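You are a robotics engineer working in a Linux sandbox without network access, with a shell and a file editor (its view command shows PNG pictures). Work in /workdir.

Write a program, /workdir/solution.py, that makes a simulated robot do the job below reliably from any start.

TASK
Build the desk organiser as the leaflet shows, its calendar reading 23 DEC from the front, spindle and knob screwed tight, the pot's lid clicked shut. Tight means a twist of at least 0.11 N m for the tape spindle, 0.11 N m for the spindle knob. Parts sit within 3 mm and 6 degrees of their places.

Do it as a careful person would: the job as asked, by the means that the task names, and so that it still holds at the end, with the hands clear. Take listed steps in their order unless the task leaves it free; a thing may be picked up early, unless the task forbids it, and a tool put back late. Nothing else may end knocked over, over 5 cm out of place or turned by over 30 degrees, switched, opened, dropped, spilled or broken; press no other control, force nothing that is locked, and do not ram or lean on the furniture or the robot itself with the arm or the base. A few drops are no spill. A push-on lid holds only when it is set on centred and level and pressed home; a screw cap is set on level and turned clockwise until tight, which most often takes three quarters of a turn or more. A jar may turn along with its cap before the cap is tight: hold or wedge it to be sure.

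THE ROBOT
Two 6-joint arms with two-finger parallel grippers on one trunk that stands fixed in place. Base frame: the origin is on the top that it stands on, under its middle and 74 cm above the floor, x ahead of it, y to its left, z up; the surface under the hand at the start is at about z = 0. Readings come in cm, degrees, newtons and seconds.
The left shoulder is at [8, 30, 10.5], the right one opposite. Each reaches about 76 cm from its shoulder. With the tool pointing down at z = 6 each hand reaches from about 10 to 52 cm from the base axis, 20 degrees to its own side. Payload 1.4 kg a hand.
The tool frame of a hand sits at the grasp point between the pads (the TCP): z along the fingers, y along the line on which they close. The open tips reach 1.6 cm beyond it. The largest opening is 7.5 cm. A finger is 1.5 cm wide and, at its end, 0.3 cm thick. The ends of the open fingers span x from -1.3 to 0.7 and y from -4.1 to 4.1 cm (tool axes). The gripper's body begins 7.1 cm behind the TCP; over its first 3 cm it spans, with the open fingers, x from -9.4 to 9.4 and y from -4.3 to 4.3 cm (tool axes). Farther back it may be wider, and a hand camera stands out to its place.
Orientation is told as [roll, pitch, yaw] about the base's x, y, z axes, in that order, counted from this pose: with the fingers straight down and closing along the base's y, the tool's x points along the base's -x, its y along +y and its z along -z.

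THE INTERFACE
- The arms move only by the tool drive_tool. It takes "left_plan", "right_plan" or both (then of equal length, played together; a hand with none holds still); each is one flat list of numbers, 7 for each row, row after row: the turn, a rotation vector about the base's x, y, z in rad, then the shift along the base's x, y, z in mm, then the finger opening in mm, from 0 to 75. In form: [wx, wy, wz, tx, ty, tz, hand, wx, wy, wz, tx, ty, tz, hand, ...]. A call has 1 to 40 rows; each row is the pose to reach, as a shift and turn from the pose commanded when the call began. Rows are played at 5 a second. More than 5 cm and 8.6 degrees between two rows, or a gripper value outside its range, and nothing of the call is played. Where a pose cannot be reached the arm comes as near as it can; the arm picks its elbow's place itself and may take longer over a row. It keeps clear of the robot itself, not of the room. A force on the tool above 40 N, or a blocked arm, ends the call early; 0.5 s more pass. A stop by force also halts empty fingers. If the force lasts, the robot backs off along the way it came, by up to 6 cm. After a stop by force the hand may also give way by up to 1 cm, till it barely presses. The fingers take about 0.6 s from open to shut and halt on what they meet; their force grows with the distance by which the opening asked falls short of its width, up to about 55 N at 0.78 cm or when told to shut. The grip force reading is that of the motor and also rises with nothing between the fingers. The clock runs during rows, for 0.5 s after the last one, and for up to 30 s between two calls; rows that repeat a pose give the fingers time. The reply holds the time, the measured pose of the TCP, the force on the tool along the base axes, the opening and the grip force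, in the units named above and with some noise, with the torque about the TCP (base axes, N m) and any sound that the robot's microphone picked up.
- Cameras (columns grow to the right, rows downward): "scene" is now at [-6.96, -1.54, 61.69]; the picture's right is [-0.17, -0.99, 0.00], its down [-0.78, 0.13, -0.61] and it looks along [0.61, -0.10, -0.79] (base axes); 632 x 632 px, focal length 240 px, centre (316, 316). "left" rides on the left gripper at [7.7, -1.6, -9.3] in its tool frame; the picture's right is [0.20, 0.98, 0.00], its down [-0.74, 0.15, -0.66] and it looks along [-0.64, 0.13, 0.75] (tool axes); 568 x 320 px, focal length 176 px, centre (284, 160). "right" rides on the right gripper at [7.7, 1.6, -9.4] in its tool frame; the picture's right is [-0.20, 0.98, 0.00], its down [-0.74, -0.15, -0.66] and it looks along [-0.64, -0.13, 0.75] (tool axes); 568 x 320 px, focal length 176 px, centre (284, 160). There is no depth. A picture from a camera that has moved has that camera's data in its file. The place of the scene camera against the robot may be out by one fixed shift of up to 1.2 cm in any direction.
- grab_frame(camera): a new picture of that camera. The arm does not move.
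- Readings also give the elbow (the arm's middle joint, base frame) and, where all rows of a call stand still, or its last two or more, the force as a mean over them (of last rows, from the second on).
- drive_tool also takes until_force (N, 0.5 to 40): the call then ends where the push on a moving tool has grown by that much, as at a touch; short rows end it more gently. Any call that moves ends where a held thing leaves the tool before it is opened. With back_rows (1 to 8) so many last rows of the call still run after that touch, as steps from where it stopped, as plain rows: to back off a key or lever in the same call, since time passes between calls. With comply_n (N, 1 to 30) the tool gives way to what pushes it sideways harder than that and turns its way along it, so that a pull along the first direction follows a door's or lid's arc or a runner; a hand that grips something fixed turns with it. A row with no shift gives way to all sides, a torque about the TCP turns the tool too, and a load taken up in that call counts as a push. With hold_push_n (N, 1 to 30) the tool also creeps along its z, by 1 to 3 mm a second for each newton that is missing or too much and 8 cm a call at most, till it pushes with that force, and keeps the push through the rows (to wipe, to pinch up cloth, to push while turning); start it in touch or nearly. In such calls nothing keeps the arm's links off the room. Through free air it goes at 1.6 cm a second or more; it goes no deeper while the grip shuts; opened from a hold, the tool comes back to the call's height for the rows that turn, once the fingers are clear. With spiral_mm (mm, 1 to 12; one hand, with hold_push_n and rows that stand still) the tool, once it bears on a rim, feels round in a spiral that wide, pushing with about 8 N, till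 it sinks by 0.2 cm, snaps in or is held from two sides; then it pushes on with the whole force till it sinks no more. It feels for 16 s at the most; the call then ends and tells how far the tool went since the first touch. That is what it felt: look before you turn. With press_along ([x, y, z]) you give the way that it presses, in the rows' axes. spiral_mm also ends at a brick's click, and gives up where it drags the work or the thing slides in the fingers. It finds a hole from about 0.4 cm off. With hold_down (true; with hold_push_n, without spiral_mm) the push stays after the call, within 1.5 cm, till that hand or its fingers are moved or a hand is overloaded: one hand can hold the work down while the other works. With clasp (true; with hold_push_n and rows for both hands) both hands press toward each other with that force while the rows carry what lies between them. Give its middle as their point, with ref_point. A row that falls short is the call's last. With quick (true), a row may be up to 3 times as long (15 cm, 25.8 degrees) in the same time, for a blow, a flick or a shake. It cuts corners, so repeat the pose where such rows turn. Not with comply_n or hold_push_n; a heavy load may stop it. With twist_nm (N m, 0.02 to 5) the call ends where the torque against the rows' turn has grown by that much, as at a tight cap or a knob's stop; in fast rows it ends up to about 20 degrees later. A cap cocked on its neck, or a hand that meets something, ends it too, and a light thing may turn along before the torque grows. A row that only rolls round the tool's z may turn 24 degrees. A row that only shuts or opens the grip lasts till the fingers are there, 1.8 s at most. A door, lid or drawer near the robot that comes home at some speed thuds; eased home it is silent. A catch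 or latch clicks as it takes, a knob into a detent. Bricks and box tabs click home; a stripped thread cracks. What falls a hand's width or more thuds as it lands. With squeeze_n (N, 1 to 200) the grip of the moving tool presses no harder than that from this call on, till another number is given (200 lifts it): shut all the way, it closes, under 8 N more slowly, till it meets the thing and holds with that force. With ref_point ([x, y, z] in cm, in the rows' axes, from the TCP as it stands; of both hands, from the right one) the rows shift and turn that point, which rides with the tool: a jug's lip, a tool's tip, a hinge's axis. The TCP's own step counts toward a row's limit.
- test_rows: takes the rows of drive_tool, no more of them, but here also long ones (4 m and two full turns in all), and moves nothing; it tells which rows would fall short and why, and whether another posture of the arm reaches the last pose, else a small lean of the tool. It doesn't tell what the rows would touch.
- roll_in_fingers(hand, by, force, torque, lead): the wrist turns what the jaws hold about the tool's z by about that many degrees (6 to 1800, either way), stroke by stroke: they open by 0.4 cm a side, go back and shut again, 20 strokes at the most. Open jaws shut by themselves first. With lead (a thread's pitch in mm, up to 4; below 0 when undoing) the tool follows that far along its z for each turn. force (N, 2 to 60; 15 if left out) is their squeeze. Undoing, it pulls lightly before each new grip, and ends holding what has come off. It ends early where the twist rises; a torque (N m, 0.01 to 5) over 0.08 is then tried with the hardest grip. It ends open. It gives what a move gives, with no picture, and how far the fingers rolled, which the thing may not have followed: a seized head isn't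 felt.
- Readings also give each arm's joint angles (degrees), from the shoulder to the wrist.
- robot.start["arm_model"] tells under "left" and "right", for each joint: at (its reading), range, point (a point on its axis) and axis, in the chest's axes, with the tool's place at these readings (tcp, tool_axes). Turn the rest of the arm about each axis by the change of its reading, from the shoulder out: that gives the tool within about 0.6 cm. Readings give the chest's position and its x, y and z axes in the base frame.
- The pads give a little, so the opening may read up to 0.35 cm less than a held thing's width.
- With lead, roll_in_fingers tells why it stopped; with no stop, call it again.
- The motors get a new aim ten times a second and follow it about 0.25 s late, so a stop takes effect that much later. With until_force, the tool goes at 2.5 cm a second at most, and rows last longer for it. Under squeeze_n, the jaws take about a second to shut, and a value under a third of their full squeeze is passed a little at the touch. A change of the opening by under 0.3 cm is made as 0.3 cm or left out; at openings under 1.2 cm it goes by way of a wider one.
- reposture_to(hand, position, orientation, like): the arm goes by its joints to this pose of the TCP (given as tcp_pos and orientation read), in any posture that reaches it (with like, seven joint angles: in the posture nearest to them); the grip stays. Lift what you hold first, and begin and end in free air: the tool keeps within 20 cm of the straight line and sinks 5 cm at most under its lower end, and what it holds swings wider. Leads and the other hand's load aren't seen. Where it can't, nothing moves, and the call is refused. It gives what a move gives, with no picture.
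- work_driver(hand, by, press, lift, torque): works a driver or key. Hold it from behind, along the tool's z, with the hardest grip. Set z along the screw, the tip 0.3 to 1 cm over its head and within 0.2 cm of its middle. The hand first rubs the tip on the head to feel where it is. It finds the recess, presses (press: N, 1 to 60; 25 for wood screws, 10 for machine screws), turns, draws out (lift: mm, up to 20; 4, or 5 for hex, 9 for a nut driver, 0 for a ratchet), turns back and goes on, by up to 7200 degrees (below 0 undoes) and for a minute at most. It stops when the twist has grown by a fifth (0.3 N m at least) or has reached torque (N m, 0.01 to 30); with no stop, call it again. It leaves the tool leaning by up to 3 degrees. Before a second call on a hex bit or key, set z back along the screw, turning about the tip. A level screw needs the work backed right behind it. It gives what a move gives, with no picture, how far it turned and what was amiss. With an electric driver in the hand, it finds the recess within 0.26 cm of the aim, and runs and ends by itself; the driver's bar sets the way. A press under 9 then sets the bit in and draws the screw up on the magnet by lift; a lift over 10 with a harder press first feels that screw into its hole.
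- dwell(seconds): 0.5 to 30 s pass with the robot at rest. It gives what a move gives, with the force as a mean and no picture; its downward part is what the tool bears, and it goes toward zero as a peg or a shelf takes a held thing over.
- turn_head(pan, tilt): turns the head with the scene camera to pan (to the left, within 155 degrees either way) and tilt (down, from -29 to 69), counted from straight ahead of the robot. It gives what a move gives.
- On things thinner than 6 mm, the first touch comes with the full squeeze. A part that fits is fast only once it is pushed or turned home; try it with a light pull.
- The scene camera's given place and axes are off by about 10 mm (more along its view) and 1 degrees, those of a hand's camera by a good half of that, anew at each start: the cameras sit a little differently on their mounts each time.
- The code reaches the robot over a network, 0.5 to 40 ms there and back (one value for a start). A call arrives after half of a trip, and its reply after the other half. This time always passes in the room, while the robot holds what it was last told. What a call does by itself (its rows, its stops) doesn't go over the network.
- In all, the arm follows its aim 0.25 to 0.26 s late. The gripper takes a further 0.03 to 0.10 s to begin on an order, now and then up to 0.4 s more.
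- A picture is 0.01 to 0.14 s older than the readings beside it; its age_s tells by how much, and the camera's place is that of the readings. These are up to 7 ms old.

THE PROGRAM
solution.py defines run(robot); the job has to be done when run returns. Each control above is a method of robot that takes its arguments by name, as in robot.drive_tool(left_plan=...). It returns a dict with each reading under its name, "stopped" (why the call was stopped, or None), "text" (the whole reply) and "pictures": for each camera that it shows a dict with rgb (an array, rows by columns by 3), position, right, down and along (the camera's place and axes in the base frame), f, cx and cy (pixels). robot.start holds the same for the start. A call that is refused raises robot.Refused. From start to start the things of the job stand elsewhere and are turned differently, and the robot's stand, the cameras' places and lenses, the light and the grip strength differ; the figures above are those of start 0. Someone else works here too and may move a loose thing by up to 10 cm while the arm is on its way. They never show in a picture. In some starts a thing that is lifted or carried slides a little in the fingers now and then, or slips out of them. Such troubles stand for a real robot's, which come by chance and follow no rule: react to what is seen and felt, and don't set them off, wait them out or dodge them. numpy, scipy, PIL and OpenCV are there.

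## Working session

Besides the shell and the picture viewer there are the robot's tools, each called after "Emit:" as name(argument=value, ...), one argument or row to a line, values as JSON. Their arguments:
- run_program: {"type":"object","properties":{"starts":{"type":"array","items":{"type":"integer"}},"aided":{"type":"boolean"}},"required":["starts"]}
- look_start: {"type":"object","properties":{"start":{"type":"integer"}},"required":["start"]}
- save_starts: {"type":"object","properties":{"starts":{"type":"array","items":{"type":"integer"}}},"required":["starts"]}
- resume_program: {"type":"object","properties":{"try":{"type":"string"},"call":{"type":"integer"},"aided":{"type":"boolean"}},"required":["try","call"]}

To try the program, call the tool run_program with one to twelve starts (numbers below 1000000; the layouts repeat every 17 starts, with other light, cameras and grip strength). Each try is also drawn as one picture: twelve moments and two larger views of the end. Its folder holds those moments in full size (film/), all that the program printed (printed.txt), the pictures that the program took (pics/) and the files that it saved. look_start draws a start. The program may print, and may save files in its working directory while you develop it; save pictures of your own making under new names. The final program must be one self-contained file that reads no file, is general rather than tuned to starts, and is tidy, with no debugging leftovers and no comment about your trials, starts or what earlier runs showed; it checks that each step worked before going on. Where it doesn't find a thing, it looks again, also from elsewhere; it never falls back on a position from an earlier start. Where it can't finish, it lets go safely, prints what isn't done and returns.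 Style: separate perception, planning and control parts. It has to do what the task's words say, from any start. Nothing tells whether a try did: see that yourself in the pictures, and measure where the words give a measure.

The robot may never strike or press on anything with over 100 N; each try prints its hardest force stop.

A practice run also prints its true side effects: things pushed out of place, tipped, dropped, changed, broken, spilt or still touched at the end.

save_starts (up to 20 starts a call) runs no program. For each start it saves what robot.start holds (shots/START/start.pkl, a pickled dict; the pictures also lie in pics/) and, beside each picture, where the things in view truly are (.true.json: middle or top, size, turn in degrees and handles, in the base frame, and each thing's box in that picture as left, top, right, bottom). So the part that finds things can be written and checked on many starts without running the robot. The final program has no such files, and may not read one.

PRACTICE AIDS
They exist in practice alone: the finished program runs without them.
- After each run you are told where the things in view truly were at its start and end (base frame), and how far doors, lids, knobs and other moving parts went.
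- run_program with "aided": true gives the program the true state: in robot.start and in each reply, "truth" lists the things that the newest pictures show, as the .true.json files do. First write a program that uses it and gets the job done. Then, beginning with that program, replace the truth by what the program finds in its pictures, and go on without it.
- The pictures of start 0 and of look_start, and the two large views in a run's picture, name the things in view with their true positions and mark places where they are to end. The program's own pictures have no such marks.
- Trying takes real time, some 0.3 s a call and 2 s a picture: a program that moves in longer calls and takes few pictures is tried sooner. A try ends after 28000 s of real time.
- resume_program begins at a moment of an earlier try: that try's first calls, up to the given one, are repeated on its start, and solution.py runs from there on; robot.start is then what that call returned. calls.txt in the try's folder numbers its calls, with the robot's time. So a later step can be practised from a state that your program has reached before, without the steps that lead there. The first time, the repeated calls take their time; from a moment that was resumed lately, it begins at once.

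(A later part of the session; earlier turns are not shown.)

```bash
cd /workdir; cat src/35_belief.py src/40_world.py
```

```text
# ---------------------------------------------------------------------------
# Perception: one Kalman filter over the arms' errors, the cameras and the things
# ---------------------------------------------------------------------------


def doubt(level, height, tilt, spin, place=None):
    """A pose covariance from spreads in cm and degrees; with a place, in that pose's own axes."""
    covariance = np.diag([level, level, height, tilt * DEG, tilt * DEG, spin * DEG]) ** 2
    if place is None:
        return covariance
    turn = np.kron(np.eye(2), place[:3, :3])
    return turn.T @ covariance @ turn


class Belief:
    """The joint covariance of all estimates."""

    def __init__(self):
        self.covariance = np.zeros((0, 0))
        self.members = []

    def enrol(self, member, covariance):
        size = len(self.covariance)
        at = slice(size, size + len(covariance))
        self.covariance = np.pad(self.covariance, (0, len(covariance)))
        self.covariance[at, at] = covariance
        self.members.append(member)
        return at

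    def blank(self):
        return np.zeros((6, len(self.covariance)))

    def spread(self, slopes):
        return slopes @ self.covariance @ slopes.T

    def fade(self, at, keep, covariance):
        """Keeps a share of what is known about one estimate, and adds new doubt."""
        self.covariance[at] *= np.reshape(keep, (-1, 1))
        self.covariance[:, at] *= keep
        self.covariance[at, at] += covariance

    def redefine(self, at, slopes):
        rows = slopes @ self.covariance
        self.covariance[at], self.covariance[:, at] = rows, rows.T
        self.covariance[at, at] = rows @ slopes.T

    def absorb(self, slopes, information, wish):
        """Takes in a measurement of a pose, given in information form."""
        cross = self.covariance @ slopes.T
        gain = cross @ np.linalg.inv(np.eye(6) + information @ slopes @ cross)
        self.covariance -= gain @ information @ cross.T
        self.covariance = (self.covariance + self.covariance.T) / 2
        step = gain @ wish
        for member in self.members:
            member.correct(step[member.at])


class Frame:
    """An estimated pose, given in the axes of a parent frame or of the table."""

    def __init__(self, belief, local, covariance, parent=None):
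        self.belief, self.local, self.parent = belief, local, parent
        self.at = belief.enrol(self, covariance)

    @property
    def pose(self):
        return self.local if self.parent is None else self.parent.pose @ self.local

    def correct(self, step):
        self.local = nudged(self.local, step)

    def slopes(self):
        slopes = self.belief.blank() if self.parent is None else adjoint(inverse(self.local)) @ self.parent.slopes()
        slopes[:, self.at] += np.eye(6)
        return slopes

    def attach(self, parent):
        """From now on the frame moves with another parent."""
        local, slopes = (self.pose, self.slopes()) if parent is None else relation(parent, self)
        self.belief.redefine(self.at, slopes)
        self.local, self.parent = local, parent

    def loosen(self, covariance):
        self.belief.fade(self.at, 1.0, covariance)

    def restart(self, local, covariance, parent=None):
        self.local, self.parent = local, parent
        self.belief.fade(self.at, 0.0, covariance)


def relation(observer, frame):
    """The pose of a frame in an observer's axes, and its slopes."""
    local = inverse(observer.pose) @ frame.pose
    return local, frame.slopes() - adjoint(inverse(local)) @ observer.slopes()


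class Hand:
    """Where the fingers truly are: the motors' readings, plus the joints' offsets, their sag
    under gravity and their slack, on a foot that may stand a little askew."""

    OFFSET = np.array([1.0, 1.0, 1.0, 2.5, 2.5, 2.5]) * DEG
    SAG = np.array([0.0, 0.05, 0.03, 0.7, 1.0, 0.2]) * DEG
    SAG_DOUBT = np.array([0.0, 0.05, 0.05, 0.5, 0.6, 0.4]) * DEG
    SLACK = np.array([0.14, 0.05, 0.06, 0.1, 0.1, 0.1]) * DEG
    FOOT = np.array([0.7, 0.7, 0.4, 0.7 * DEG, 0.7 * DEG, 0.3 * DEG])
    MASSES = np.array([1.5, 1.0, 0.4, 0.4, 0.7])

    def __init__(self, belief, chain, reading):
        self.belief, self.chain = belief, chain
        self.errors = np.r_[np.zeros(6), self.SAG, np.zeros(12)]
        self.at = belief.enrol(self, np.diag(np.r_[self.OFFSET, self.SAG_DOUBT, self.SLACK, self.FOOT]) ** 2)
        self.slack = slice(self.at.start + 12, self.at.start + 18)
        self.opening, self.finger_fits = WIDEST, 0
        self.read(chain.solve(reading))

    def load(self, joints):
        """The torque of the arm's weight on each joint, in N m."""
        points, axes, tool = self.chain.frames(joints)
        ends = np.stack([points[..., 4, :], tool[..., :3, :] @ (-3.5, 0, -8, 1)], -2)
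        centres = np.concatenate([(points[..., 1:4, :] + points[..., 2:5, :]) / 2, ends], -2)
        carried = np.triu(np.ones((6, 5)), -1) * self.MASSES
        levers = carried @ centres - carried.sum(1, keepdims=True) * points
        return (np.cross(levers, -0.098 * Z) * axes).sum(-1)

    def bend(self, load):
        return self.errors[:6] + self.errors[6:12] * load + self.errors[12:18]

    def read(self, joints):
        self.joints, self.torques = joints, self.load(joints)
        self.correct(0.0)

    def follow(self, joints):
        """New readings; the farther a joint went, the less is known of its slack."""
        keep = np.exp(-0.03 - (abs(joints - self.joints) + 0.1 * abs(joints - self.joints).max()) / DEG)
        self.errors[12:18] *= keep
        self.belief.fade(self.slack, keep, np.diag(self.SLACK ** 2 * (1 - keep ** 2)))
        self.read(joints)

    def strain(self):
        """A push on the tool bends the arm by an amount that is not known."""
        self.belief.fade(self.slack, 1.0, np.diag((self.SLACK + np.array([0.1, 0.1, 0.1, 0.3, 0.3, 0.2]) * DEG) ** 2))

    def correct(self, step):
        self.errors = self.errors + step
        foot = pose(self.chain.foot)
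        self.stand = nudged(foot, self.errors[18:]) @ inverse(foot)
        points, axes, tool = self.chain.frames(self.joints + self.bend(self.torques))
        self.points, self.axes = apply(self.stand, points), axes @ self.stand[:3, :3].T
        self.pose = self.stand @ tool

    def slopes(self):
        turn = self.pose[:3, :3]
        joints = np.c_[np.cross(self.axes, self.pose[:3, 3] - self.points) @ turn, self.axes @ turn].T
        foot = adjoint(inverse(self.pose) @ self.stand @ pose(self.chain.foot))
        slopes = self.belief.blank()
        slopes[:, self.at] = np.c_[joints, joints * self.torques, joints, foot]
        return slopes

    def joints_for(self, tool):
        """The readings at which the fingers truly have this pose."""
        joints = self.chain.solve(inverse(self.stand) @ tool)
        return joints - self.bend(self.load(joints - self.errors[:6]))

    def frames_at(self, joints):
        """Where the joints and the fingers truly are at these readings."""
        points, _, tool = self.chain.frames(joints + self.bend(self.load(joints)))
        return apply(self.stand, points), self.stand @ tool
# ---------------------------------------------------------------------------
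# Perception: finding the things and keeping track of them
# ---------------------------------------------------------------------------

SIDES = ("left", "right")
WORK_AREA = ((8, 58), (-72, 46))
LINKS = [prism(circle(5.0, sides=8), -4, length + 4) for length in (10.7, 26.4, 25.2, 7.4)]
POST = prism(circle(6.5, sides=8), 0, 70)
# A part is in its seat when it is this near to it, and has found the opening when it is this far in.
SEAT_PLAY, ENTERED = 0.25, 0.2


def tool_reading(reply, side):
    turn = Rotation.from_euler("xyz", reply[f"{side}_orientation"], degrees=True).as_matrix()
    return pose(reply[f"{side}_tcp_pos"], turn @ TOOL_DOWN)


def camera_reading(picture):
    left, _, right = np.linalg.svd(np.c_[picture["right"], picture["down"], picture["along"]])
    return pose(picture["position"], left @ right)


def grid_points(xs, ys, step):
    return np.mgrid[xs[0]:xs[1]:step, ys[0]:ys[1]:step].reshape(2, -1).T


def seat_pose(world, part):
    seat, carrier = world.base.pose @ part.kind.seat, world.things[part.kind.carrier]
    if carrier is not world.base:
        seat = shifted(seat, (carrier.pose - seat_pose(world, carrier))[:3, 3] * [1, 1, 0])
    return seat


def seat_error(world, part):
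    """The shift and the angle by which a part is off its seat."""
    local = inverse(seat_pose(world, part)) @ part.pose
    turns = Rotation.from_matrix((local @ part.kind.spins)[:, :3, :3]).magnitude()
    return local[:3, 3], angle_between(local[:3, 2], Z) if part.kind.round else turns.min()


class Thing(Frame):
    """A piece of the kit in the world. It has a pose only while it is known."""

    def __init__(self, belief, kind):
        super().__init__(belief, np.eye(4), np.zeros((6, 6)))
        self.kind, self.name, self.shape = kind, kind.name, kind.shape
        self.fixture = kind.seat is None
        self.placed = self.sure = self.was_sure = self.strayed = self.seated = self.fastened = False
        self.held_width, self.origin = 0.0, None
        self.misses = 0
        self.seen = -1
        self.turn, self.votes = 0, np.zeros(len(kind.turns))

    @property
    def known(self):
        return self.placed and (not self.seated or self.parent.known)

    @property
    def holder(self):
        return self.parent if isinstance(self.parent, Hand) else None

    @property
    def done(self):
        return self.seated and (self.fastened or not self.kind.fastening)

    def found(self, place, covariance):
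        self.restart(place, covariance)
        self.placed, self.sure, self.seated, self.misses = True, False, False, 0
        self.turn, self.votes = 0, -0.2 * np.array([turn[2, 2] < 0.5 for turn in self.kind.turns])

    def detach(self):
        self.attach(None)
        self.sure = self.seated = False

    def lose(self):
        self.detach()
        self.placed = False

    def unsettle(self):
        """The thing may have been disturbed."""
        self.detach()
        self.loosen(doubt(0.2, 0.2, 3, 0 if self.kind.round else 3))

    def dropped(self):
        self.lose()
        self.strayed = True

    def doubted(self):
        """Several looks have not settled the matter: any attitude may be the true one."""
        self.strayed = True
        if self.known and not self.sure:
            self.lose()

    def play(self, grasp, slide, across, cant, swing):
        """The covariance of the part between the pads, from spreads in cm and degrees."""
        slopes = adjoint(grasp) * [slide, across, slide, cant * DEG, swing * DEG, cant * DEG]
        slopes[5] *= not self.kind.round
        return slopes @ slopes.T

    def placed_solids(self):
        place = self.pose
        return [(solid, place) for solid in self.shape.solids]

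    @property
    def legible(self):
        """Whether it is settled which way round the thing lies."""
        return len(self.votes) == 1 or np.diff(np.sort(self.votes))[-1] > 0.6

    def read_prints(self, view, place, blockers):
        """Lets each face in view vote on which way round the thing lies."""
        kind, half = self.kind, self.shape.size / 2
        first = place @ pose(rotation=kind.turns[self.turn].T)
        for name, (normal, right, up) in FACES.items():
            sizes = abs(right) @ half - 0.1, abs(up) @ half - 0.1
            across, along = np.mgrid[-sizes[0]:sizes[0]:0.15, -sizes[1]:sizes[1]:0.15].reshape(2, -1, 1)
            local = normal * half + across * right + along * up
            if kind.round:
                local = local[np.hypot(local[:, 0], local[:, 1]) < half[0] - 0.05]
            points = apply(first, local)
            if not len(points) or not view.shows(points).all():
                continue
            sharpness = -unit(points.mean(0)) @ first[:3, :3] @ normal * view.focal / points[:, 2].mean()
            clear = ~hidden(points, blockers)
            if sharpness < 2 or clear.mean() < 0.8:
                continue
            seen = view.sample(view.balanced, view.project(points[None, clear]))[0] + 0.05
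            seen = seen.max(1) / seen.max(1).mean() if kind.round else seen.min(1) / seen.min(1).mean()
            self.votes += min(1, (sharpness / 4.5) ** 2) * np.array(
                [self.likeness(seen, local[clear] @ turn, normal @ turn) for turn in kind.turns])
        best = int(self.votes.argmax())
        if best != self.turn:
            change = kind.turns[self.turn].T @ kind.turns[best]
            slopes = self.belief.blank()
            slopes[:, self.at] = np.kron(np.eye(2), change.T)
            self.belief.redefine(self.at, slopes)
            self.local, self.turn = self.local @ pose(rotation=change), best

    def likeness(self, seen, local, normal):
        name, (_, right, up) = max(FACES.items(), key=lambda face: face[1][0] @ normal)
        if name not in self.kind.prints:
            return 0.8 * math.exp(-(seen.std() / 0.2) ** 2)
        at = 39.5 + np.array([-local @ up, local @ right]) / PRINT_GRAIN
        expected = ndimage.map_coordinates(self.kind.prints[name], at, order=1)
        trend, both = np.c_[local @ up, local @ right, np.ones(len(local))], np.c_[seen, expected]
        seen, expected = (both - trend @ np.linalg.lstsq(trend, both)[0]).T
        return -math.log(1.02 - max(0.0, seen @ expected / (norm(expected) * norm(seen) + 1e-9)) ** 2)


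class World:
    """What is known of the hands, the cameras and the things on the table."""

    def __init__(self, start):
        self.belief = Belief()
        self.hands, self.mounts, self.cameras, self.whites = {}, {}, {}, {}
        for side in SIDES:
            reading = tool_reading(start, side)
            self.hands[side] = Hand(self.belief, Chain(start["arm_model"][side]["point"][0]), reading)
            self.mounts[side] = inverse(reading) @ camera_reading(start["pictures"][side])
            self.cameras[side] = Frame(self.belief, self.mounts[side], doubt(0.6, 0.6, 0.5, 0.5), self.hands[side])
        self.cameras["scene"] = Frame(self.belief, camera_reading(start["pictures"]["scene"]), doubt(0.8, 1.3, 1, 1))
        self.things = {kind.name: Thing(self.belief, kind) for kind in FIXTURES + PARTS}
        self.base = self.things["base"]
        self.ground = np.insert(grid_points(*WORK_AREA, 3.0), 2, 2.5, axis=1)
        self.searched = np.zeros(len(self.ground))
        self.looks = 0

    def read(self, reply):
        for side, hand in self.hands.items():
            hand.follow(hand.chain.solve(tool_reading(reply, side)))
            hand.opening = reply[f"{side}_opening"]

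    def grasped(self, part, hand, grasp):
        """The pads have centred the part between them, and it now moves with the hand."""
        part.origin = part.pose
        grasp = nudged(grasp, difference(part.pose @ grasp, hand.pose) * [1, 0, 1, 0, 1, 0])
        part.restart(inverse(grasp), part.play(grasp, 0.08, 0.03, 0.7, 1.5), hand)
        part.seated, part.fastened, part.held_width = False, False, hand.opening

    def load_of(self, hand):
        return next((thing for thing in self.things.values() if thing.parent is hand), None)

    def threaded(self, part):
        """The part is on its stud, which holds it upright."""
        local = inverse(self.base.pose) @ part.pose
        upright = pose(np.r_[part.kind.seat[:2, 3], local[2, 3]], rot_z(yaw_of(local)))
        part.restart(upright, doubt(0.04, 0.06, 0.5, 0), self.base)
        part.seated, part.fastened = True, False

    def review(self, part):
        """Notes whether the part sits in its seat; one that is yet to be fastened sits higher."""
        if not part.holder:
            shift, angle = seat_error(self, part)
            part.fastened &= shift[2] < SEAT_PLAY
            height = part.kind.entry - ENTERED if part.kind.fastening else SEAT_PLAY
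            part.seated = norm(shift[:2]) < SEAT_PLAY and shift[2] < height and angle < 4 * DEG
            part.attach(self.base if part.seated else None)

    def known(self):
        return [thing for thing in self.things.values() if thing.known]

    def missing(self):
        return [thing for thing in self.things.values() if not thing.placed]

    def arm_solids(self, side):
        hand = self.hands[side]
        links = [(link, pose(start, rot_between(Z, end - start)))
                 for link, start, end in zip(LINKS, hand.points, hand.points[1:])]
        return links + [(solid, hand.pose @ place) for solid, place in gripper_solids(hand.opening)]

    def floor(self, points):
        """The height of the table or board under each of some points."""
        heights = np.zeros(len(points))
        for thing in self.known():
            if thing.fixture and thing.name != "leaflet":
                local = apply(inverse(thing.pose), np.c_[points[:, :2], heights * 0])
                for solid in thing.shape.solids:
                    inside = (abs(local - solid.centre) < np.ptp(solid.corners, axis=0) / 2)[:, :2].all(1)
                    heights[inside] = np.maximum(heights[inside], solid.corners[:, 2].max())
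        return heights

    def resting_doubt(self, thing, place, level, spin):
        """The covariance of a thing at rest; across a board's edge it may lean."""
        if thing.fixture:
            return doubt(level, 0.01, 0.5 if thing.name == "leaflet" else 0.02, spin, place)
        corners = apply(place, thing.shape.corners)
        around = corners + 0.8 * unit((corners - place[:3, 3]) * [1, 1, 0])
        floors = self.floor(np.vstack([around, place[:3, 3]]))
        flat = abs(floors - corners[:, 2].min()).max() < 0.15
        covariance = doubt(level, 0.06 if flat else 0.4, 1.0 if flat else 9.0, spin, place)
        if thing.kind.round:
            covariance[5], covariance[:, 5] = 0, 0
        return covariance

    def hidden_share(self, side, tool, target, opening, without=None):
        """How much of the place round a point the hand's camera would not see from a tool pose."""
        back = inverse(tool @ self.cameras[side].local)
        solids = [(solid, tool @ place) for solid, place in gripper_solids(opening)]
        for thing in self.known():
            if thing is not without and not thing.fixture and norm((thing.pose[:3, 3] - target)[:2]) > 2:
                solids += thing.placed_solids()
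        points = apply(back, target + np.c_[circle(1.8, sides=8), np.zeros(8)])
        return hidden(points, [(solid, back @ place, 0.0) for solid, place in solids]).mean()

    # Tracking

    def see(self, camera, picture):
        """Takes in one picture."""
        view = View(camera, picture, self.whites.get(camera))
        self.whites[camera] = view.white
        self.looks += 1
        if camera in SIDES:
            hand = self.hands[camera]
            hand.follow(hand.chain.solve(camera_reading(picture) @ inverse(self.mounts[camera])))
            if hand.opening > 3.5 and hand.finger_fits < 8 and not self.load_of(hand):
                fit = self.fit(view, hand, finger_shape(hand.opening), [])
                if fit.quality > 0.8:
                    self.accept(view, hand, fit, 0.04, 0.1)
                    hand.finger_fits += 1
        for thing in sorted(self.known(), key=lambda t: (t is not self.base, not t.fixture, -t.seen)):
            if thing.known:
                self.track(view, thing)
        return view

    def blockers(self, view, thing):
        back = inverse(self.cameras[view.camera].pose)
        rows = [(solid, back @ place, 0.15) for side in SIDES for solid, place in self.arm_solids(side)]
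        for other in self.known():
            if other is not thing:
                margin = -0.1 if other.fixture or other.seated else 0.05
                rows += [(solid, back @ place, margin) for solid, place in other.placed_solids()]
        return rows

    def fit(self, view, frame, shape, blockers, extra=0.0):
        camera = self.cameras[view.camera]
        expected, slopes = relation(camera, frame)
        covariance = self.belief.spread(slopes) + extra + doubt(0.02, 0.02, 0.05, 0.05)
        return Fit(view, shape, expected, covariance, camera.pose[2, :3], blockers)

    def accept(self, view, frame, fit, shift_error, turn_error):
        """Takes in a fit, allowing for errors that its edges share."""
        _, slopes = relation(self.cameras[view.camera], frame)
        trust = np.linalg.inv(np.eye(6) + fit.information @ doubt(shift_error, shift_error, turn_error, turn_error))
        self.belief.absorb(slopes, trust @ fit.information, trust @ fit.wish)

    def confirm(self, view, thing, fit, blockers):
        error = norm(fit.place[:3, 3]) * (0.0006 if thing is self.base else 0.0012)
        error *= 4 if thing.name == "leaflet" else 1
        self.accept(view, thing, fit, error, error / thing.shape.radius / DEG * 1.5)
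        thing.seen, thing.misses = self.looks, 0
        thing.sure |= view.camera in SIDES and fit.quality > 0.8 and fit.share > 0.45 and fit.length > 70
        thing.was_sure |= thing.sure
        if thing.kind.prints and not thing.seated:
            thing.read_prints(view, fit.place, blockers)

    def track(self, view, thing):
        """Follows a thing that should be in view; one that is plainly not there is lost."""
        place = inverse(self.cameras[view.camera].pose) @ thing.pose
        if not view.shows(apply(place, thing.shape.edges[::8, :3])).any():
            return
        blockers = self.blockers(view, thing)
        fit = self.fit(view, thing, thing.shape, blockers)
        if fit.length < 40:
            return
        if fit.quality > 0.72:
            self.confirm(view, thing, fit, blockers)
        elif fit.share > 0.3 and (not thing.seated or self.base.seen == self.looks):
            self.retrieve(view, thing, fit, blockers)

    def retrieve(self, view, thing, failed, blockers):
        """Tries whether a thing has only shifted a little."""
        if thing.fixture:
            shift = doubt(0.6, 0.05, 0.1, 2, thing.pose)
        else:
            shift = doubt(0.5, 0.4, 7, 0 if thing.kind.round else 8)
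        fit = self.fit(view, thing, thing.shape, blockers, shift)
        if fit.quality > max(0.8, failed.quality + 0.15) and fit.share > 0.3:
            thing.loosen(shift)
            self.confirm(view, thing, fit, blockers)
        elif max(fit.quality, failed.quality) < 0.55 and failed.share > 0.5 and not (thing.holder or thing.fastened):
            thing.misses += 2 if failed.length > 120 else 1
            if thing.misses >= (4 if thing.fixture or thing.seated else 2):
                thing.lose()
                self.searched *= 0

    # Searching

    def search(self, view):
        """Looks in one picture for the things that are missing, the large ones first."""
        for thing in sorted(self.missing(), key=lambda t: (not t.fixture, t.name == "leaflet", -t.shape.radius)):
            if thing.fixture or all(other.known for other in self.things.values() if other.fixture):
                self.find(view, thing)
        points = apply(inverse(self.cameras[view.camera].pose), self.ground)
        clear = view.shows(points, 12)
        clear[clear] = ~hidden(points[clear], self.blockers(view, None))
        self.searched += clear * (view.focal / np.linalg.norm(points, axis=1) / 5) ** 2

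    def likely_place(self, thing):
        """Where a missing thing was last seen, else the board on which it comes."""
        board = self.things[thing.kind.board]
        return thing.pose[:3, 3] if thing.was_sure else board.pose[:3, 3] if board.known else self.ground.mean(0)

    def cover(self, view, thing):
        """The pixels that something known already explains."""
        back = inverse(self.cameras[view.camera].pose)
        solids = self.arm_solids("left") + self.arm_solids("right")
        for other in self.known():
            if thing.fixture or not other.fixture or other.name == "leaflet":
                solids += other.placed_solids()
        mask = np.zeros(view.rgb.shape[:2], np.uint8)
        for solid, place in solids:
            corners = apply(back @ place, solid.corners)
            if (corners[:, 2] > 1).mean() > 0.6:
                cv2.fillConvexPoly(mask, view.hull(corners), 1, shift=4)
        return mask > 0

    def attitudes(self, thing):
        """The places to try for a thing: rotations, each with its positions."""
        kind = thing.kind
        if thing.fixture:
            half = {"tray": (-72, -10), "rack": (5, 46)}.get(thing.name, (-35, 20))
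            spots = grid_points((38, 62) if thing.name == "leaflet" else (15, 48), half, 1.5)
            yaws = np.arange(-174, 181, 6) if thing is self.base else np.arange(-30, 31, 6)
            return [(rot_z(yaw * DEG), np.c_[spots, np.zeros(len(spots))]) for yaw in yaws]
        spots = grid_points(*WORK_AREA, 0.4 if kind.key_colour == "metal" else 0.8)
        floors, rows = self.floor(spots), []
        for rest in kind.rests + kind.falls * thing.strayed:
            places = np.c_[spots, floors - (thing.shape.corners @ rest[2]).min()]
            yaws = [0] if kind.round and rest is UPRIGHT else np.arange(0, kind.period, 15)
            rows += [(rot_z(yaw * DEG) @ rest, places) for yaw in yaws]
        if thing.was_sure:
            seat = seat_pose(self, thing)
            rows.append((seat[:3, :3], seat[None, :3, 3]))
        if "divider" in thing.name:
            rack = self.things["rack"].pose
            slots = [(*at, RACK_SLOT_FLOOR + thing.shape.size[2] / 2) for at in RACK_SLOTS]
            rows.append((rack[:3, :3] @ rot_z(-90 * DEG), apply(rack, slots)))
        return rows

    def candidates(self, view, thing):
        """The few poses at which the thing's colour best fills its outline."""
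        kind, back = thing.kind, inverse(self.cameras[view.camera].pose)
        covered = self.cover(view, thing)
        signs = (view.match(kind.key_colour) * ~covered).astype(np.float32)
        middle = kind.key_corners.mean(0)
        inner = middle + (kind.key_corners[np.linspace(0, len(kind.key_corners) - 1, 8).astype(int)] - middle) * 0.7
        outer = middle + (inner - middle) * 2.2
        rough = []
        for rotation, places in self.attitudes(thing):
            places = places[view.shows(apply(back, places + rotation @ middle))]
            for chunk in np.array_split(places, len(places) // 30000 + 1) if len(places) else ():
                inside, outside = (view.sample(signs, view.project(apply(back, chunk[:, None] + points @ rotation.T)))
                                   for points in (inner, outer))
                scores = inside.mean(1) - 0.7 * outside.mean(1)
                rough += [(scores[i], pose(chunk[i], rotation)) for i in np.argsort(-scores)[:60] if scores[i] > 0.15]
        rough = [place for _, place in sorted(rough, key=lambda row: -row[0])[:400]]
        fills = [view.fill(kind.key_colour, apply(back @ place, kind.key_corners), covered) for place in rough]
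        chosen = []
        for index in np.argsort(fills)[::-1]:
            if fills[index] < 0.25 or len(chosen) == 6:
                break
            gaps = [difference(rough[index], other) for other in chosen]
            near = [gap for gap in gaps if norm(gap[:3]) < 5]
            if len(near) < 3 and all(norm(gap[:3]) > 2 or norm(gap[3:]) > 0.5 for gap in near):
                chosen.append(rough[index])
        return chosen, covered

    def find(self, view, thing):
        places, covered = self.candidates(view, thing)
        blockers, best = self.blockers(view, thing), None
        for place in places:
            covariance = self.resting_doubt(thing, place, 1.2 if thing.fixture else 0.6, 4 if thing.fixture else 9)
            thing.restart(place, covariance)
            fit = self.fit(view, thing, thing.shape, blockers)
            fill = view.fill(thing.kind.key_colour, apply(fit.place, thing.kind.key_corners), covered)
            merit = fit.quality + 0.5 * fill
            if fit.quality > 0.7 and fit.share > 0.4 and fill > 0.3 and (best is None or merit > best[0]):
                best = merit, place, covariance, fit
        if best:
            thing.found(best[1], best[2])
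            self.confirm(view, thing, best[3], blockers)
```

```bash
cd /workdir; cat src/25_kit.py src/30_vision.py
```

```text
# ---------------------------------------------------------------------------
# The kit. The base's x runs to the right and its y to the back; a part's origin is its middle.
# ---------------------------------------------------------------------------

BASE_BOTTOM, SLOT_FLOOR, WELL_FLOOR, BASE_TOP = 0.2, 0.75, 1.35, 2.0
STUD, STUD_LENGTH, PITCH, SPINDLE_LENGTH = (12.6, -3.6), 1.0, 0.1, 5.0
SLOTS = [(-10.5, y) for y in (4.8, 1.6, -1.6, -4.8)]
CUP_WELLS = [(x, 3.8) for x in (-1.5, 4.7, 10.9)]
CUBE_WELLS = [(-2.8, -1.8), (1.2, -1.8)]
BAR_WELL, POT_WELL, POT_HEIGHT = (-0.8, -5.4), (6.6, -3.6), 3.2
RACK_SLOTS = [(x, 6.5) for x in (-8.4, -2.8, 2.8, 8.4)]
RACK_SLOT_FLOOR = 0.4

UPRIGHT, LYING, OVERTURNED = np.eye(3), rot_x(90 * DEG), rot_x(180 * DEG)
QUARTER_TURNS = sorted(Rotation.create_group("O").as_matrix().round(), key=lambda turn: -np.trace(turn))
# The outward, rightward and upward directions of a block's faces.
FACES = {"front": (-Y, X, Z), "right": (X, Y, Z), "back": (Y, -X, Z), "left": (-X, -Y, Z),
         "top": (Z, X, Y), "bottom": (-Z, X, -Y)}
PRINT_GRAIN = 0.1
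ROUND = 36


def lettering(text, width, height, ink=1):
    """A print, as brightness over a square of 8 cm."""
    sheet = np.zeros((200, 500), np.uint8)
    cv2.putText(sheet, text, (30, 150), cv2.FONT_HERSHEY_SIMPLEX, 5, 255, 22)
    x, y, columns, rows = cv2.boundingRect(sheet)
    if text == "1":
        columns = 2 * columns - 20
        sheet[y + rows - 18:y + rows, x:x + columns] = 255
    half = round(width / PRINT_GRAIN / 2), round(height / PRINT_GRAIN / 2)
    letters = cv2.resize(sheet[y:y + rows, x:x + columns], (2 * half[0], 2 * half[1]), interpolation=cv2.INTER_AREA)
    return ink * ndimage.gaussian_filter(np.pad(letters / 255, [(40 - half[1],), (40 - half[0],)]), 1.0)


def mouth(radius):
    """How a vessel's open end looks: a bright rim round a shaded inside."""
    return ndimage.gaussian_filter(1.0 * (np.hypot(*(np.mgrid[:80, :80] - 39.5)) * PRINT_GRAIN > radius), 1.0)


# The pads close along an axis, round one of some points, which lies one of some depths beyond the TCP.
# lean limits the angle between the fingers and the part's own downward direction.
Grip = collections.namedtuple("Grip", "closing width points depths lean")
GENTLE, FIRM = 25, 45


class Kind:
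    """One piece of the kit: its shape, how it can lie and be held, and where it belongs on the base.

    rests are the attitudes in which it is put down, falls those in which it may also end up, turns
    those that leave its outline as it is, and prints what tells the turns apart. spins is the
    number of equal ways round its own z. It goes into its seat on the carrier by the length entry,
    and is fastened by "screw", by "click" or not at all. key is the solid and colour to seek, period
    the turn after which it looks the same, and squeeze the force with which it is held."""

    def __init__(self, name, shape, seat=None, grips=(), rests=(UPRIGHT,), falls=(), turns=(UPRIGHT,), prints=None,
                 spins=1, carrier="base", entry=None, fastening=None, key=None, period=180, squeeze=GENTLE):
        self.name, self.shape, self.grips, self.carrier, self.fastening = name, shape, grips, carrier, fastening
        self.rests, self.falls, self.turns, self.prints, self.period = rests, falls, turns, prints or {}, period
        self.round, self.squeeze = spins == ROUND, squeeze
        self.board = "tray" if self.round else "rack"
        self.spins = pose(rotation=rot_z(np.arange(spins) * 2 * math.pi / spins))
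        self.key_corners, self.key_colour = key or (shape.corners, shape.colour)
        self.seat = None if seat is None else pose((*seat[0], seat[1] - shape.corners[:, 2].min()))
        self.entry = entry or (seat and BASE_TOP - seat[1])


def base_kind():
    marks = [rim_edges(rectangle(9.12, 0.72, at), BASE_TOP, SHADE, SHADE) for at in SLOTS]
    wells = [circle(2.46, at, 48) for at in CUP_WELLS] + [rectangle(3.72, 3.72, at) for at in CUBE_WELLS]
    wells += [rectangle(7.72, 1.72, BAR_WELL), circle(2.26, POT_WELL, 48)]
    marks += [rim_edges(well, BASE_TOP, UNSEEN, SHADE) for well in wells]
    stud = prism(circle(0.3, STUD, 8), BASE_TOP, BASE_TOP + STUD_LENGTH)
    return Kind("base", Shape("wood", [prism(rectangle(32, 14), BASE_BOTTOM, BASE_TOP)], marks, [stud]), period=360)


def board_kind(name, height, slots=(), extras=()):
    marks = [rim_edges(rectangle(0.72, 9.12, at), height, SHADE, SHADE) for at in slots]
    return Kind(name, Shape("wood", [prism(rectangle(23, 25), 0, height)], marks, extras, step=0.4))


def leaflet_kind():
    def card(low, high, margin):
        return [(s * math.sin(30 * DEG) + back, side * (21 - margin), s * math.cos(30 * DEG))
                for s in (low, high) for side in (1, -1) for back in (0, 0.1)]
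    strut = Solid(card(0.2, 20, 1) + [(19, 20, 0), (19, -20, 0)])
    return Kind("leaflet", Shape("white", [Solid(card(0, 30, 0))], plain=[strut], step=0.5),
                key=(np.array(card(0.8, 29, 1.2)), "print"))


def vessel_kind(name, colour, radius, height, at):
    shape = Shape(colour, [prism(circle(radius), -height / 2, height / 2)],
                  [rim_edges(circle(radius - 0.25), height / 2, SHADE, SHADE)])
    heights = (height / 2 - 2.2, height / 2 - 1.0, 1.5 - height / 2) if height > 4 else (0.2,)
    grip = Grip(Y, 2 * radius, [z * Z for z in heights], (0.6, 1.0), 180)
    return Kind(name, shape, (at, WELL_FLOOR), [grip], (UPRIGHT, LYING), turns=(UPRIGHT, OVERTURNED),
                prints={"top": mouth(radius - 0.25)}, spins=ROUND)


def roll_kind(colour, level):
    cores = [rim_edges(circle(1.5), up * 0.75, OUTLINE, OUTLINE, up) for up in (1, -1)]
    shape = Shape(colour, [prism(circle(2.3), -0.75, 0.75)], cores)
    grip = Grip(Y, 4.6, [0 * Z], (1.1, 1.35), 180)
    return Kind(f"{colour} roll", shape, (STUD, BASE_TOP + 1.5 * level), [grip], falls=(LYING,),
                spins=ROUND, entry=SPINDLE_LENGTH - 1.5 * level)


def divider_kind(colour, height, at):
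    arc = np.linspace(0, math.pi / 2, 7)
    half = [(4.5, -height / 2)] + [(2.5 + 2 * math.cos(a), height / 2 - 2 + 2 * math.sin(a)) for a in arc]
    shape = Shape(colour, [Solid([(side * x, y, z) for x, z in half for side in (1, -1) for y in (0.3, -0.3)])])
    grip = Grip(Y, 0.6, [(height / 2 - 1.2) * Z], (0.2, 0.7), 40)
    return Kind(f"{colour} divider", shape, (at, SLOT_FLOOR), [grip], (), (LYING,), spins=2, period=360, squeeze=FIRM)


def block_kind(name, colour, size, seat, prints, depths, period):
    half = np.array(size) / 2
    turns = [turn for turn in QUARTER_TURNS if np.allclose(abs(turn @ half), half)]
    grips = [Grip(side * axis, width, [0 * Z], depths, 180)
             for axis, width in zip((X, Y, Z), size) for side in (1, -1) if width < WIDEST - 1]
    return Kind(name, Shape(colour, [box(-half, half)]), seat, grips, turns=turns, prints=prints, period=period, squeeze=FIRM)


def cube_kind(colour, digits, at):
    prints = {face: lettering(digit, 1.75, 2.55) for face, digit in zip(FACES, digits)}
    return block_kind(f"{colour} cube", colour, (3.6, 3.6, 3.6), (at, WELL_FLOOR + 0.1), prints, (0.8, 1.5), 90)


def bar_kind():
    months = {"front": "DEC", "top": "NOV", "back": "OCT"}
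    prints = {face: lettering(month, 3.3, 1.15, -1) for face, month in months.items()}
    return block_kind("month bar", "white", (7.6, 1.6, 1.6), (BAR_WELL, WELL_FLOOR), prints, (1.2, 1.65), 180)


def spindle_kind():
    top = SPINDLE_LENGTH / 2
    stud = prism(circle(0.3, sides=8), top, top + STUD_LENGTH)
    shape = Shape("wood", [turned_solid((1.3, -top), (1.3, top - 0.2), (1.1, top))], plain=[stud])
    return Kind("spindle", shape, (STUD, BASE_TOP), [Grip(Y, 2.6, [1.0 * Z], (0.3, 1.0), 180)], falls=(LYING,),
                spins=ROUND, entry=STUD_LENGTH, fastening="screw", key=(stud.corners, "metal"), period=360)


def knob_kind():
    shape = Shape("brown", [turned_solid((1.68, -0.75), (1.68, 0.55), (1.4, 0.75))])
    return Kind("knob", shape, (STUD, BASE_TOP + SPINDLE_LENGTH), [Grip(Y, 3.3, [0 * Z], (1.1, 1.35), 30)],
                spins=ROUND, entry=STUD_LENGTH, fastening="screw")


def lid_kind():
    disc = turned_solid((2.2, -0.75), (2.2, -0.33), (2.0, -0.25))
    handle = turned_solid((0.62, -0.25), (0.8, 1.05), (0.55, 1.25))
    shape = Shape("brown", [disc, handle], plain=[prism(circle(1.9, sides=16), -1.25, -0.75)])
    return Kind("lid", shape, (POT_WELL, WELL_FLOOR + POT_HEIGHT - 0.5), [Grip(Y, 1.6, [0.5 * Z], (1.1, 1.35), 30)],
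                spins=ROUND, carrier="pot", entry=0.5, fastening="click")


FIXTURES = [base_kind(), board_kind("tray", 0.8),
            board_kind("rack", 1.6, RACK_SLOTS, [box((-9.8, -9.2, 1.6), (-6.2, -3.8, 2.3))]), leaflet_kind()]
# The parts, in the order of the leaflet's steps.
PARTS = [
    spindle_kind(),
    roll_kind("pink", 0), roll_kind("green", 1), roll_kind("blue", 2),
    knob_kind(),
    divider_kind("teal", 9.5, SLOTS[0]), divider_kind("orange", 8.0, SLOTS[1]),
    divider_kind("yellow", 6.5, SLOTS[2]), divider_kind("white", 5.0, SLOTS[3]),
    cube_kind("teal", "286701", CUBE_WELLS[0]), cube_kind("orange", "352401", CUBE_WELLS[1]),
    bar_kind(),
    vessel_kind("pot", "white", 2.2, POT_HEIGHT, POT_WELL),
    lid_kind(),
    vessel_kind("teal cup", "teal", 2.4, 9.0, CUP_WELLS[0]),
    vessel_kind("orange cup", "orange", 2.4, 7.5, CUP_WELLS[1]),
    vessel_kind("yellow cup", "yellow", 2.4, 6.0, CUP_WELLS[2]),
]
# ---------------------------------------------------------------------------
# Perception: pictures, and fitting a shape to the edges in a picture
# ---------------------------------------------------------------------------

# Hue and its tolerance, then the ranges of saturation and of brightness (the table is 1).
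COLOURS = {
    "teal": (180, 17, 0.33, 1.1, 0.05, 1.4),
    "orange": (23, 10, 0.6, 1.1, 0.2, 1.8),
    "yellow": (47, 10, 0.55, 1.1, 0.15, 1.6),
    "pink": (333, 17, 0.25, 0.8, 0.2, 1.7),
    "green": (144, 16, 0.33, 1.1, 0.12, 1.2),
    "blue": (234, 15, 0.35, 1.1, 0.12, 1.3),
    "white": (0, 180, -0.1, 0.17, 0.3, 2.0),
    "brown": (10, 16, 0.1, 0.66, 0.08, 0.66),
    "wood": (32, 7, 0.22, 0.64, 0.2, 1.6),
    "metal": (0, 180, -0.1, 0.24, 0.1, 2.0),
    "black": (0, 180, -0.1, 0.4, -0.1, 0.36),
}


def ramp(value, width):
    return np.clip(0.5 + value / width, 0, 1)


class View:
    """One picture, balanced so that the table is white. The methods take points in the camera's axes."""

    def __init__(self, camera, picture, white=None):
        self.camera = camera
        self.rgb = picture["rgb"]
        self.focal = picture["f"]
        self.centre = np.array([picture["cx"], picture["cy"]]) - 0.5
        self.white = self.find_white(white)
        self.balanced = (self.rgb / self.white).astype(np.float32)
        self.linear = self.balanced ** 1.5
        self.hsv = cv2.cvtColor(cv2.GaussianBlur(self.balanced, (0, 0), 0.7), cv2.COLOR_RGB2HSV)
        self.matches = {}

    def find_white(self, earlier):
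        pixels = self.rgb[::4, ::4].reshape(-1, 3).astype(float) + 1
        tinted = pixels if earlier is None else pixels / unit(earlier)
        pale = pixels[tinted.min(1) > (0.78 if earlier is None else 0.86) * tinted.max(1)]
        if len(pale) < 200:
            return np.full(3, 190.0) if earlier is None else earlier
        white = np.median(pale[pale.sum(1) >= np.percentile(pale.sum(1), 75)], axis=0)
        return white if earlier is None else unit(unit(white) + 2 * unit(earlier)) * norm(white)

    def match(self, colour):
        """How well each pixel fits a colour, from 0 to 1."""
        if colour == "print" and colour not in self.matches:
            grey = self.balanced.mean(2)
            busy = cv2.GaussianBlur(abs(grey - cv2.medianBlur(grey, 5)) / (grey + 0.3), (0, 0), 2)
            self.matches[colour] = ramp(busy - 0.012, 0.012)
        if colour not in self.matches:
            hue, spread, pale, rich, dark, bright = COLOURS[colour]
            h, s, v = cv2.split(self.hsv)
            fit = ramp(spread + 3 * (spread == 180) - abs(wrap(h - hue, 360)), 6)
            fit *= ramp(s - pale, 0.1) * ramp(rich - s, 0.1) * ramp(v - dark, 0.06) * ramp(bright - v, 0.15)
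            self.matches[colour] = fit.astype(np.float32)
        return self.matches[colour]

    def project(self, points):
        return points[..., :2] / np.maximum(points[..., 2:], 0.5) * self.focal + self.centre

    def shows(self, points, border=3):
        pixel, (rows, columns) = self.project(points), self.rgb.shape[:2]
        return ((points[..., 2] > 1.5) & (pixel.min(-1) > border)
                & (pixel[..., 0] < columns - 1 - border) & (pixel[..., 1] < rows - 1 - border))

    def hull(self, points):
        """The outline of some points, in sixteenths of a pixel."""
        return cv2.convexHull(np.rint(16 * self.project(points)).astype(np.int32))

    def fill(self, colour, corners, covered):
        """How well a colour fills the outline of some corners and is absent round it."""
        hull = self.hull(corners)
        x, y, columns, rows = np.array(cv2.boundingRect(hull)) // 16
        ring = max(2, min(columns, rows) // 6)
        low = np.maximum((x - ring, y - ring), 0)
        window = np.s_[low[1]:max(y + rows + ring + 2, 0), low[0]:max(x + columns + ring + 2, 0)]
        free, match = ~covered[window], self.match(colour)[window]
        if not free.any():
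            return 0.0
        marks = np.zeros(free.shape, np.uint8)
        cv2.polylines(marks, [hull - 16 * low], True, 1, 2 * int(ring), shift=4)
        cv2.fillConvexPoly(marks, hull - 16 * low, 2, shift=4)
        inside, around = match[free & (marks == 2)], match[free & (marks == 1)]
        area = cv2.contourArea(hull) / 256 + 1
        return (inside.sum() / (0.6 * len(inside) + 0.4 * area)
                - 0.8 * around.sum() / (len(around) + 1) * min(1, len(inside) / area))

    @staticmethod
    def sample(image, pixels):
        return cv2.remap(image, pixels.astype(np.float32), None, cv2.INTER_LINEAR, borderMode=cv2.BORDER_REPLICATE)


def hidden(points, blockers):
    """Which points (camera axes) lie behind the blockers: (solid, its pose, margin)."""
    mask = np.zeros(len(points), bool)
    rays = unit(points)
    for solid, place, margin in blockers:
        centre = apply(place, solid.centre)
        near = ~mask & (norm(centre) ** 2 - (rays @ centre) ** 2 < (solid.radius + margin + 0.3) ** 2)
        if near.any():
            back = inverse(place)
            mask[near] = solid.hides(back[:3, 3], apply(back, points[near]), margin)
    return mask


class EdgeProbe:
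    """The edges of a shape that a camera should see, and the picture's evidence across each."""

    STEP = 0.5
    BLOOM = 0.2

    def __init__(self, view, shape, place, up, blockers):
        rows = shape.edges
        points = apply(place, rows[:, :3])
        tangent, face_a, face_b = (rows[:, i:i + 3] @ place[:3, :3].T for i in (3, 6, 9))
        rays = unit(points)
        facing_a, facing_b = -(rays * face_a).sum(1), -(rays * face_b).sum(1)
        both = np.minimum(facing_a, facing_b) > 0
        kind = np.where(both, rows[:, 13], rows[:, 12])
        keep = (np.maximum(facing_a, facing_b) > 0) & (kind != UNSEEN)
        keep &= ~both | (np.minimum(facing_a, facing_b) > 0.12)
        facing = max(rows[keep, 14].sum(), 1e-6)
        keep &= view.shows(points)
        keep[keep] = ~hidden(points[keep], blockers + [(s, place, -0.03) for s in shape.solids])
        self.share = rows[keep, 14].sum() / facing

        rise = (face_a - face_b) @ up
        outward = np.where(both[:, None], (face_b - face_a) * np.where(rise < 0, -1, 1)[:, None], face_a + face_b)
        plane = np.cross(tangent, rays)
        plane *= np.sign((plane * outward).sum(1))[:, None]
        spacing = rows[:, 14] * np.linalg.norm(plane, axis=1) * view.focal / np.maximum(points[:, 2], 1)
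        keep &= np.diff(np.floor(np.cumsum(np.minimum(spacing, 1) * keep)), prepend=0) > 0

        self.view, self.shape = view, shape
        self.local = rows[keep, :3]
        self.normal = unit(plane[keep, :2])
        self.outline = kind[keep] == OUTLINE
        self.either_way = (both & (abs(rise) < 0.5))[keep]
        self.length = np.clip(spacing[keep], 1, 3)
        across = ((view.project(points[keep]) - view.project(place[:3, 3])) * self.normal).sum(1)
        self.line = np.unique(np.rint(np.arctan2(*self.normal.T) / (20 * DEG)) + 20 * np.rint(across / 5), return_inverse=True)[1]

    def slopes(self, place):
        """How each edge moves across itself, in pixels, as the shape is nudged."""
        points = apply(place, self.local)
        depth = points[:, 2:]
        pull = np.c_[self.normal / depth, -(self.normal * points[:, :2]).sum(1, keepdims=True) / depth ** 2]
        pull = pull @ place[:3, :3] * self.view.focal
        return np.c_[pull, np.cross(self.local, pull)]

    def read(self, place, reach):
        """Offsets across the edges, and for each the edge strength, its likeness and its sign."""
        view = self.view
        offsets = np.arange(-reach - 2, reach + 2.01, self.STEP)
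        line = view.project(apply(place, self.local))[:, None] + offsets[:, None] * self.normal[:, None]
        along = (self.normal[:, ::-1] * [1, -1])[:, None]
        colour = sum(view.sample(view.linear, line + k * along) for k in (-1, 0, 1)) / 3
        match = view.sample(view.match(self.shape.colour), line)
        change = colour[:, 5:-3] - colour[:, 3:-5]
        level = (colour[:, 6:-2] + colour[:, 2:-6]).mean(2) + 0.12
        darkening = -change.mean(2)
        shade = np.where(self.either_way[:, None], abs(darkening), np.maximum(darkening, -0.5 * darkening))
        strength = np.where(self.outline[:, None], np.sqrt((change ** 2).mean(2)), shade)
        inside, outside = match[:, :-8], match[:, 8:]
        likeness = np.where(self.outline[:, None], (0.2 + 0.8 * inside) * (1 - 0.4 * outside),
                            0.2 + 0.8 * np.maximum(inside, outside))
        return offsets[4:-4], strength, np.tanh(strength / level / 0.06) * likeness, np.tanh(4 * darkening / level)

    def nearest(self, place, spread):
        """The best edge near each sample: its offset and how convincing it is."""
        offsets, strength, likeness, darkening = self.read(place, math.ceil(2 * spread + 1))
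        left, middle, right = strength[:, :-2], strength[:, 1:-1], strength[:, 2:]
        merit = ((middle > left) & (middle >= right)) * likeness[:, 1:-1]
        rank = merit * np.sqrt(middle) * np.exp(-0.5 * (offsets[1:-1] / spread) ** 2)
        at = np.arange(len(merit)), rank.argmax(1)
        curve = np.minimum(left[at] - 2 * middle[at] + right[at], -1e-9)
        fine = np.clip(0.5 * (left[at] - right[at]) / curve, -0.5, 0.5) * self.STEP
        return offsets[1:-1][at[1]] + fine - self.BLOOM * darkening[:, 1:-1][at], merit[at]

    def best_step(self, place, covariance, random):
        """A coarse search among the nudges that the covariance allows."""
        slopes = self.slopes(place)
        spread = np.sqrt(((slopes @ covariance) * slopes).sum(1))
        offsets, _, likeness, _ = self.read(place, int(np.clip(3 * np.median(spread), 4, 40)))
        few = np.unique(np.linspace(0, len(slopes) - 1, 250).astype(int))
        slopes, likeness = slopes[few], np.pad(likeness[few], ((0, 0), (1, 1)))
        weights = np.linalg.inv(covariance + 1e-12 * np.eye(6))
        mean, scatter = np.zeros(6), covariance * 1.5
        for count in (2500, 800, 500, 400, 300, 300):
            blur = max(0.25 * math.sqrt(np.median(((slopes @ scatter) * slopes).sum(1))), 0.5) / self.STEP
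            field = ndimage.gaussian_filter1d(likeness, blur, axis=1, mode="constant")
            field[:, [0, -1]] = 0
            steps = mean + random.standard_normal((count, 6)) @ np.linalg.cholesky(scatter + 1e-12 * np.eye(6)).T
            columns = np.rint((steps @ slopes.T - offsets[0]) / self.STEP).astype(int) + 1
            score = field[np.arange(len(few)), np.clip(columns, 0, field.shape[1] - 1)] @ self.length[few]
            score *= np.exp(-0.004 * ((steps @ weights) * steps).sum(1))
            best = steps[np.argsort(-score)[:30]]
            mean, scatter = best.mean(0), 1.2 * np.cov(best.T) + 0.08 * scatter
        return mean


class Fit:
    """A shape fitted to one picture, starting from an expected pose and its covariance."""

    # The error, in pixels, that all the samples along one line have in common.
    LINE_ERROR = 0.25

    def __init__(self, view, shape, expected, covariance, up, blockers):
        self.place, self.step = expected, np.zeros(6)
        self.information, self.wish = np.zeros((6, 6)), np.zeros(6)
        self.quality = self.length = self.share = self.surprise = 0.0
        random = np.random.default_rng(0)
        for share in (1, 0.1, 0.01):
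            probe = EdgeProbe(view, shape, self.place, up, blockers)
            if probe.length.sum() < 15:
                return
            slopes = probe.slopes(self.place)
            if np.median(((slopes @ covariance) * slopes).sum(1)) * share < 1:
                break
            self.step = self.step + probe.best_step(self.place, covariance * share, random)
            self.place = nudged(expected, self.step)
        for spread in (2.5, 1.5, 1.0, 1.0):
            if spread > 1:
                probe = EdgeProbe(view, shape, self.place, up, blockers)
            if probe.length.sum() < 15:
                return
            self.refine(probe, spread, expected, covariance)
        self.probe = probe

    def refine(self, probe, spread, expected, covariance):
        offset, merit = probe.nearest(self.place, spread)
        slopes = probe.slopes(self.place)
        offset = offset + slopes @ self.step
        slopes = np.c_[slopes, probe.outline]
        swell = 0.0
        for _ in range(3):
            self.misses = offset - slopes @ np.r_[self.step, swell]
            weight = merit * probe.length / (1 + (self.misses / (0.5 * spread)) ** 2) ** 2
            weight /= 1 + self.LINE_ERROR ** 2 * np.bincount(probe.line, weight)[probe.line]
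            normal, right = slopes.T @ (slopes * weight[:, None]), slopes.T @ (weight * offset)
            stiffness = normal[6, 6] + 1 / 0.15 ** 2
            self.information = normal[:6, :6] - np.outer(normal[6, :6], normal[6, :6]) / stiffness
            self.wish = right[:6] - normal[6, :6] * right[6] / stiffness
            pull = np.linalg.solve(np.eye(6) + self.information @ covariance, self.wish)
            self.step = covariance @ pull
            self.surprise = float(self.step @ pull)
            swell = (right[6] - normal[6, :6] @ self.step) / stiffness
        self.place = nudged(expected, self.step)
        self.agrees = (abs(self.misses) < 0.8) & (merit > 0.12)
        self.length, self.share = float(probe.length.sum()), probe.share
        self.quality = float(probe.length @ self.agrees) / self.length
```

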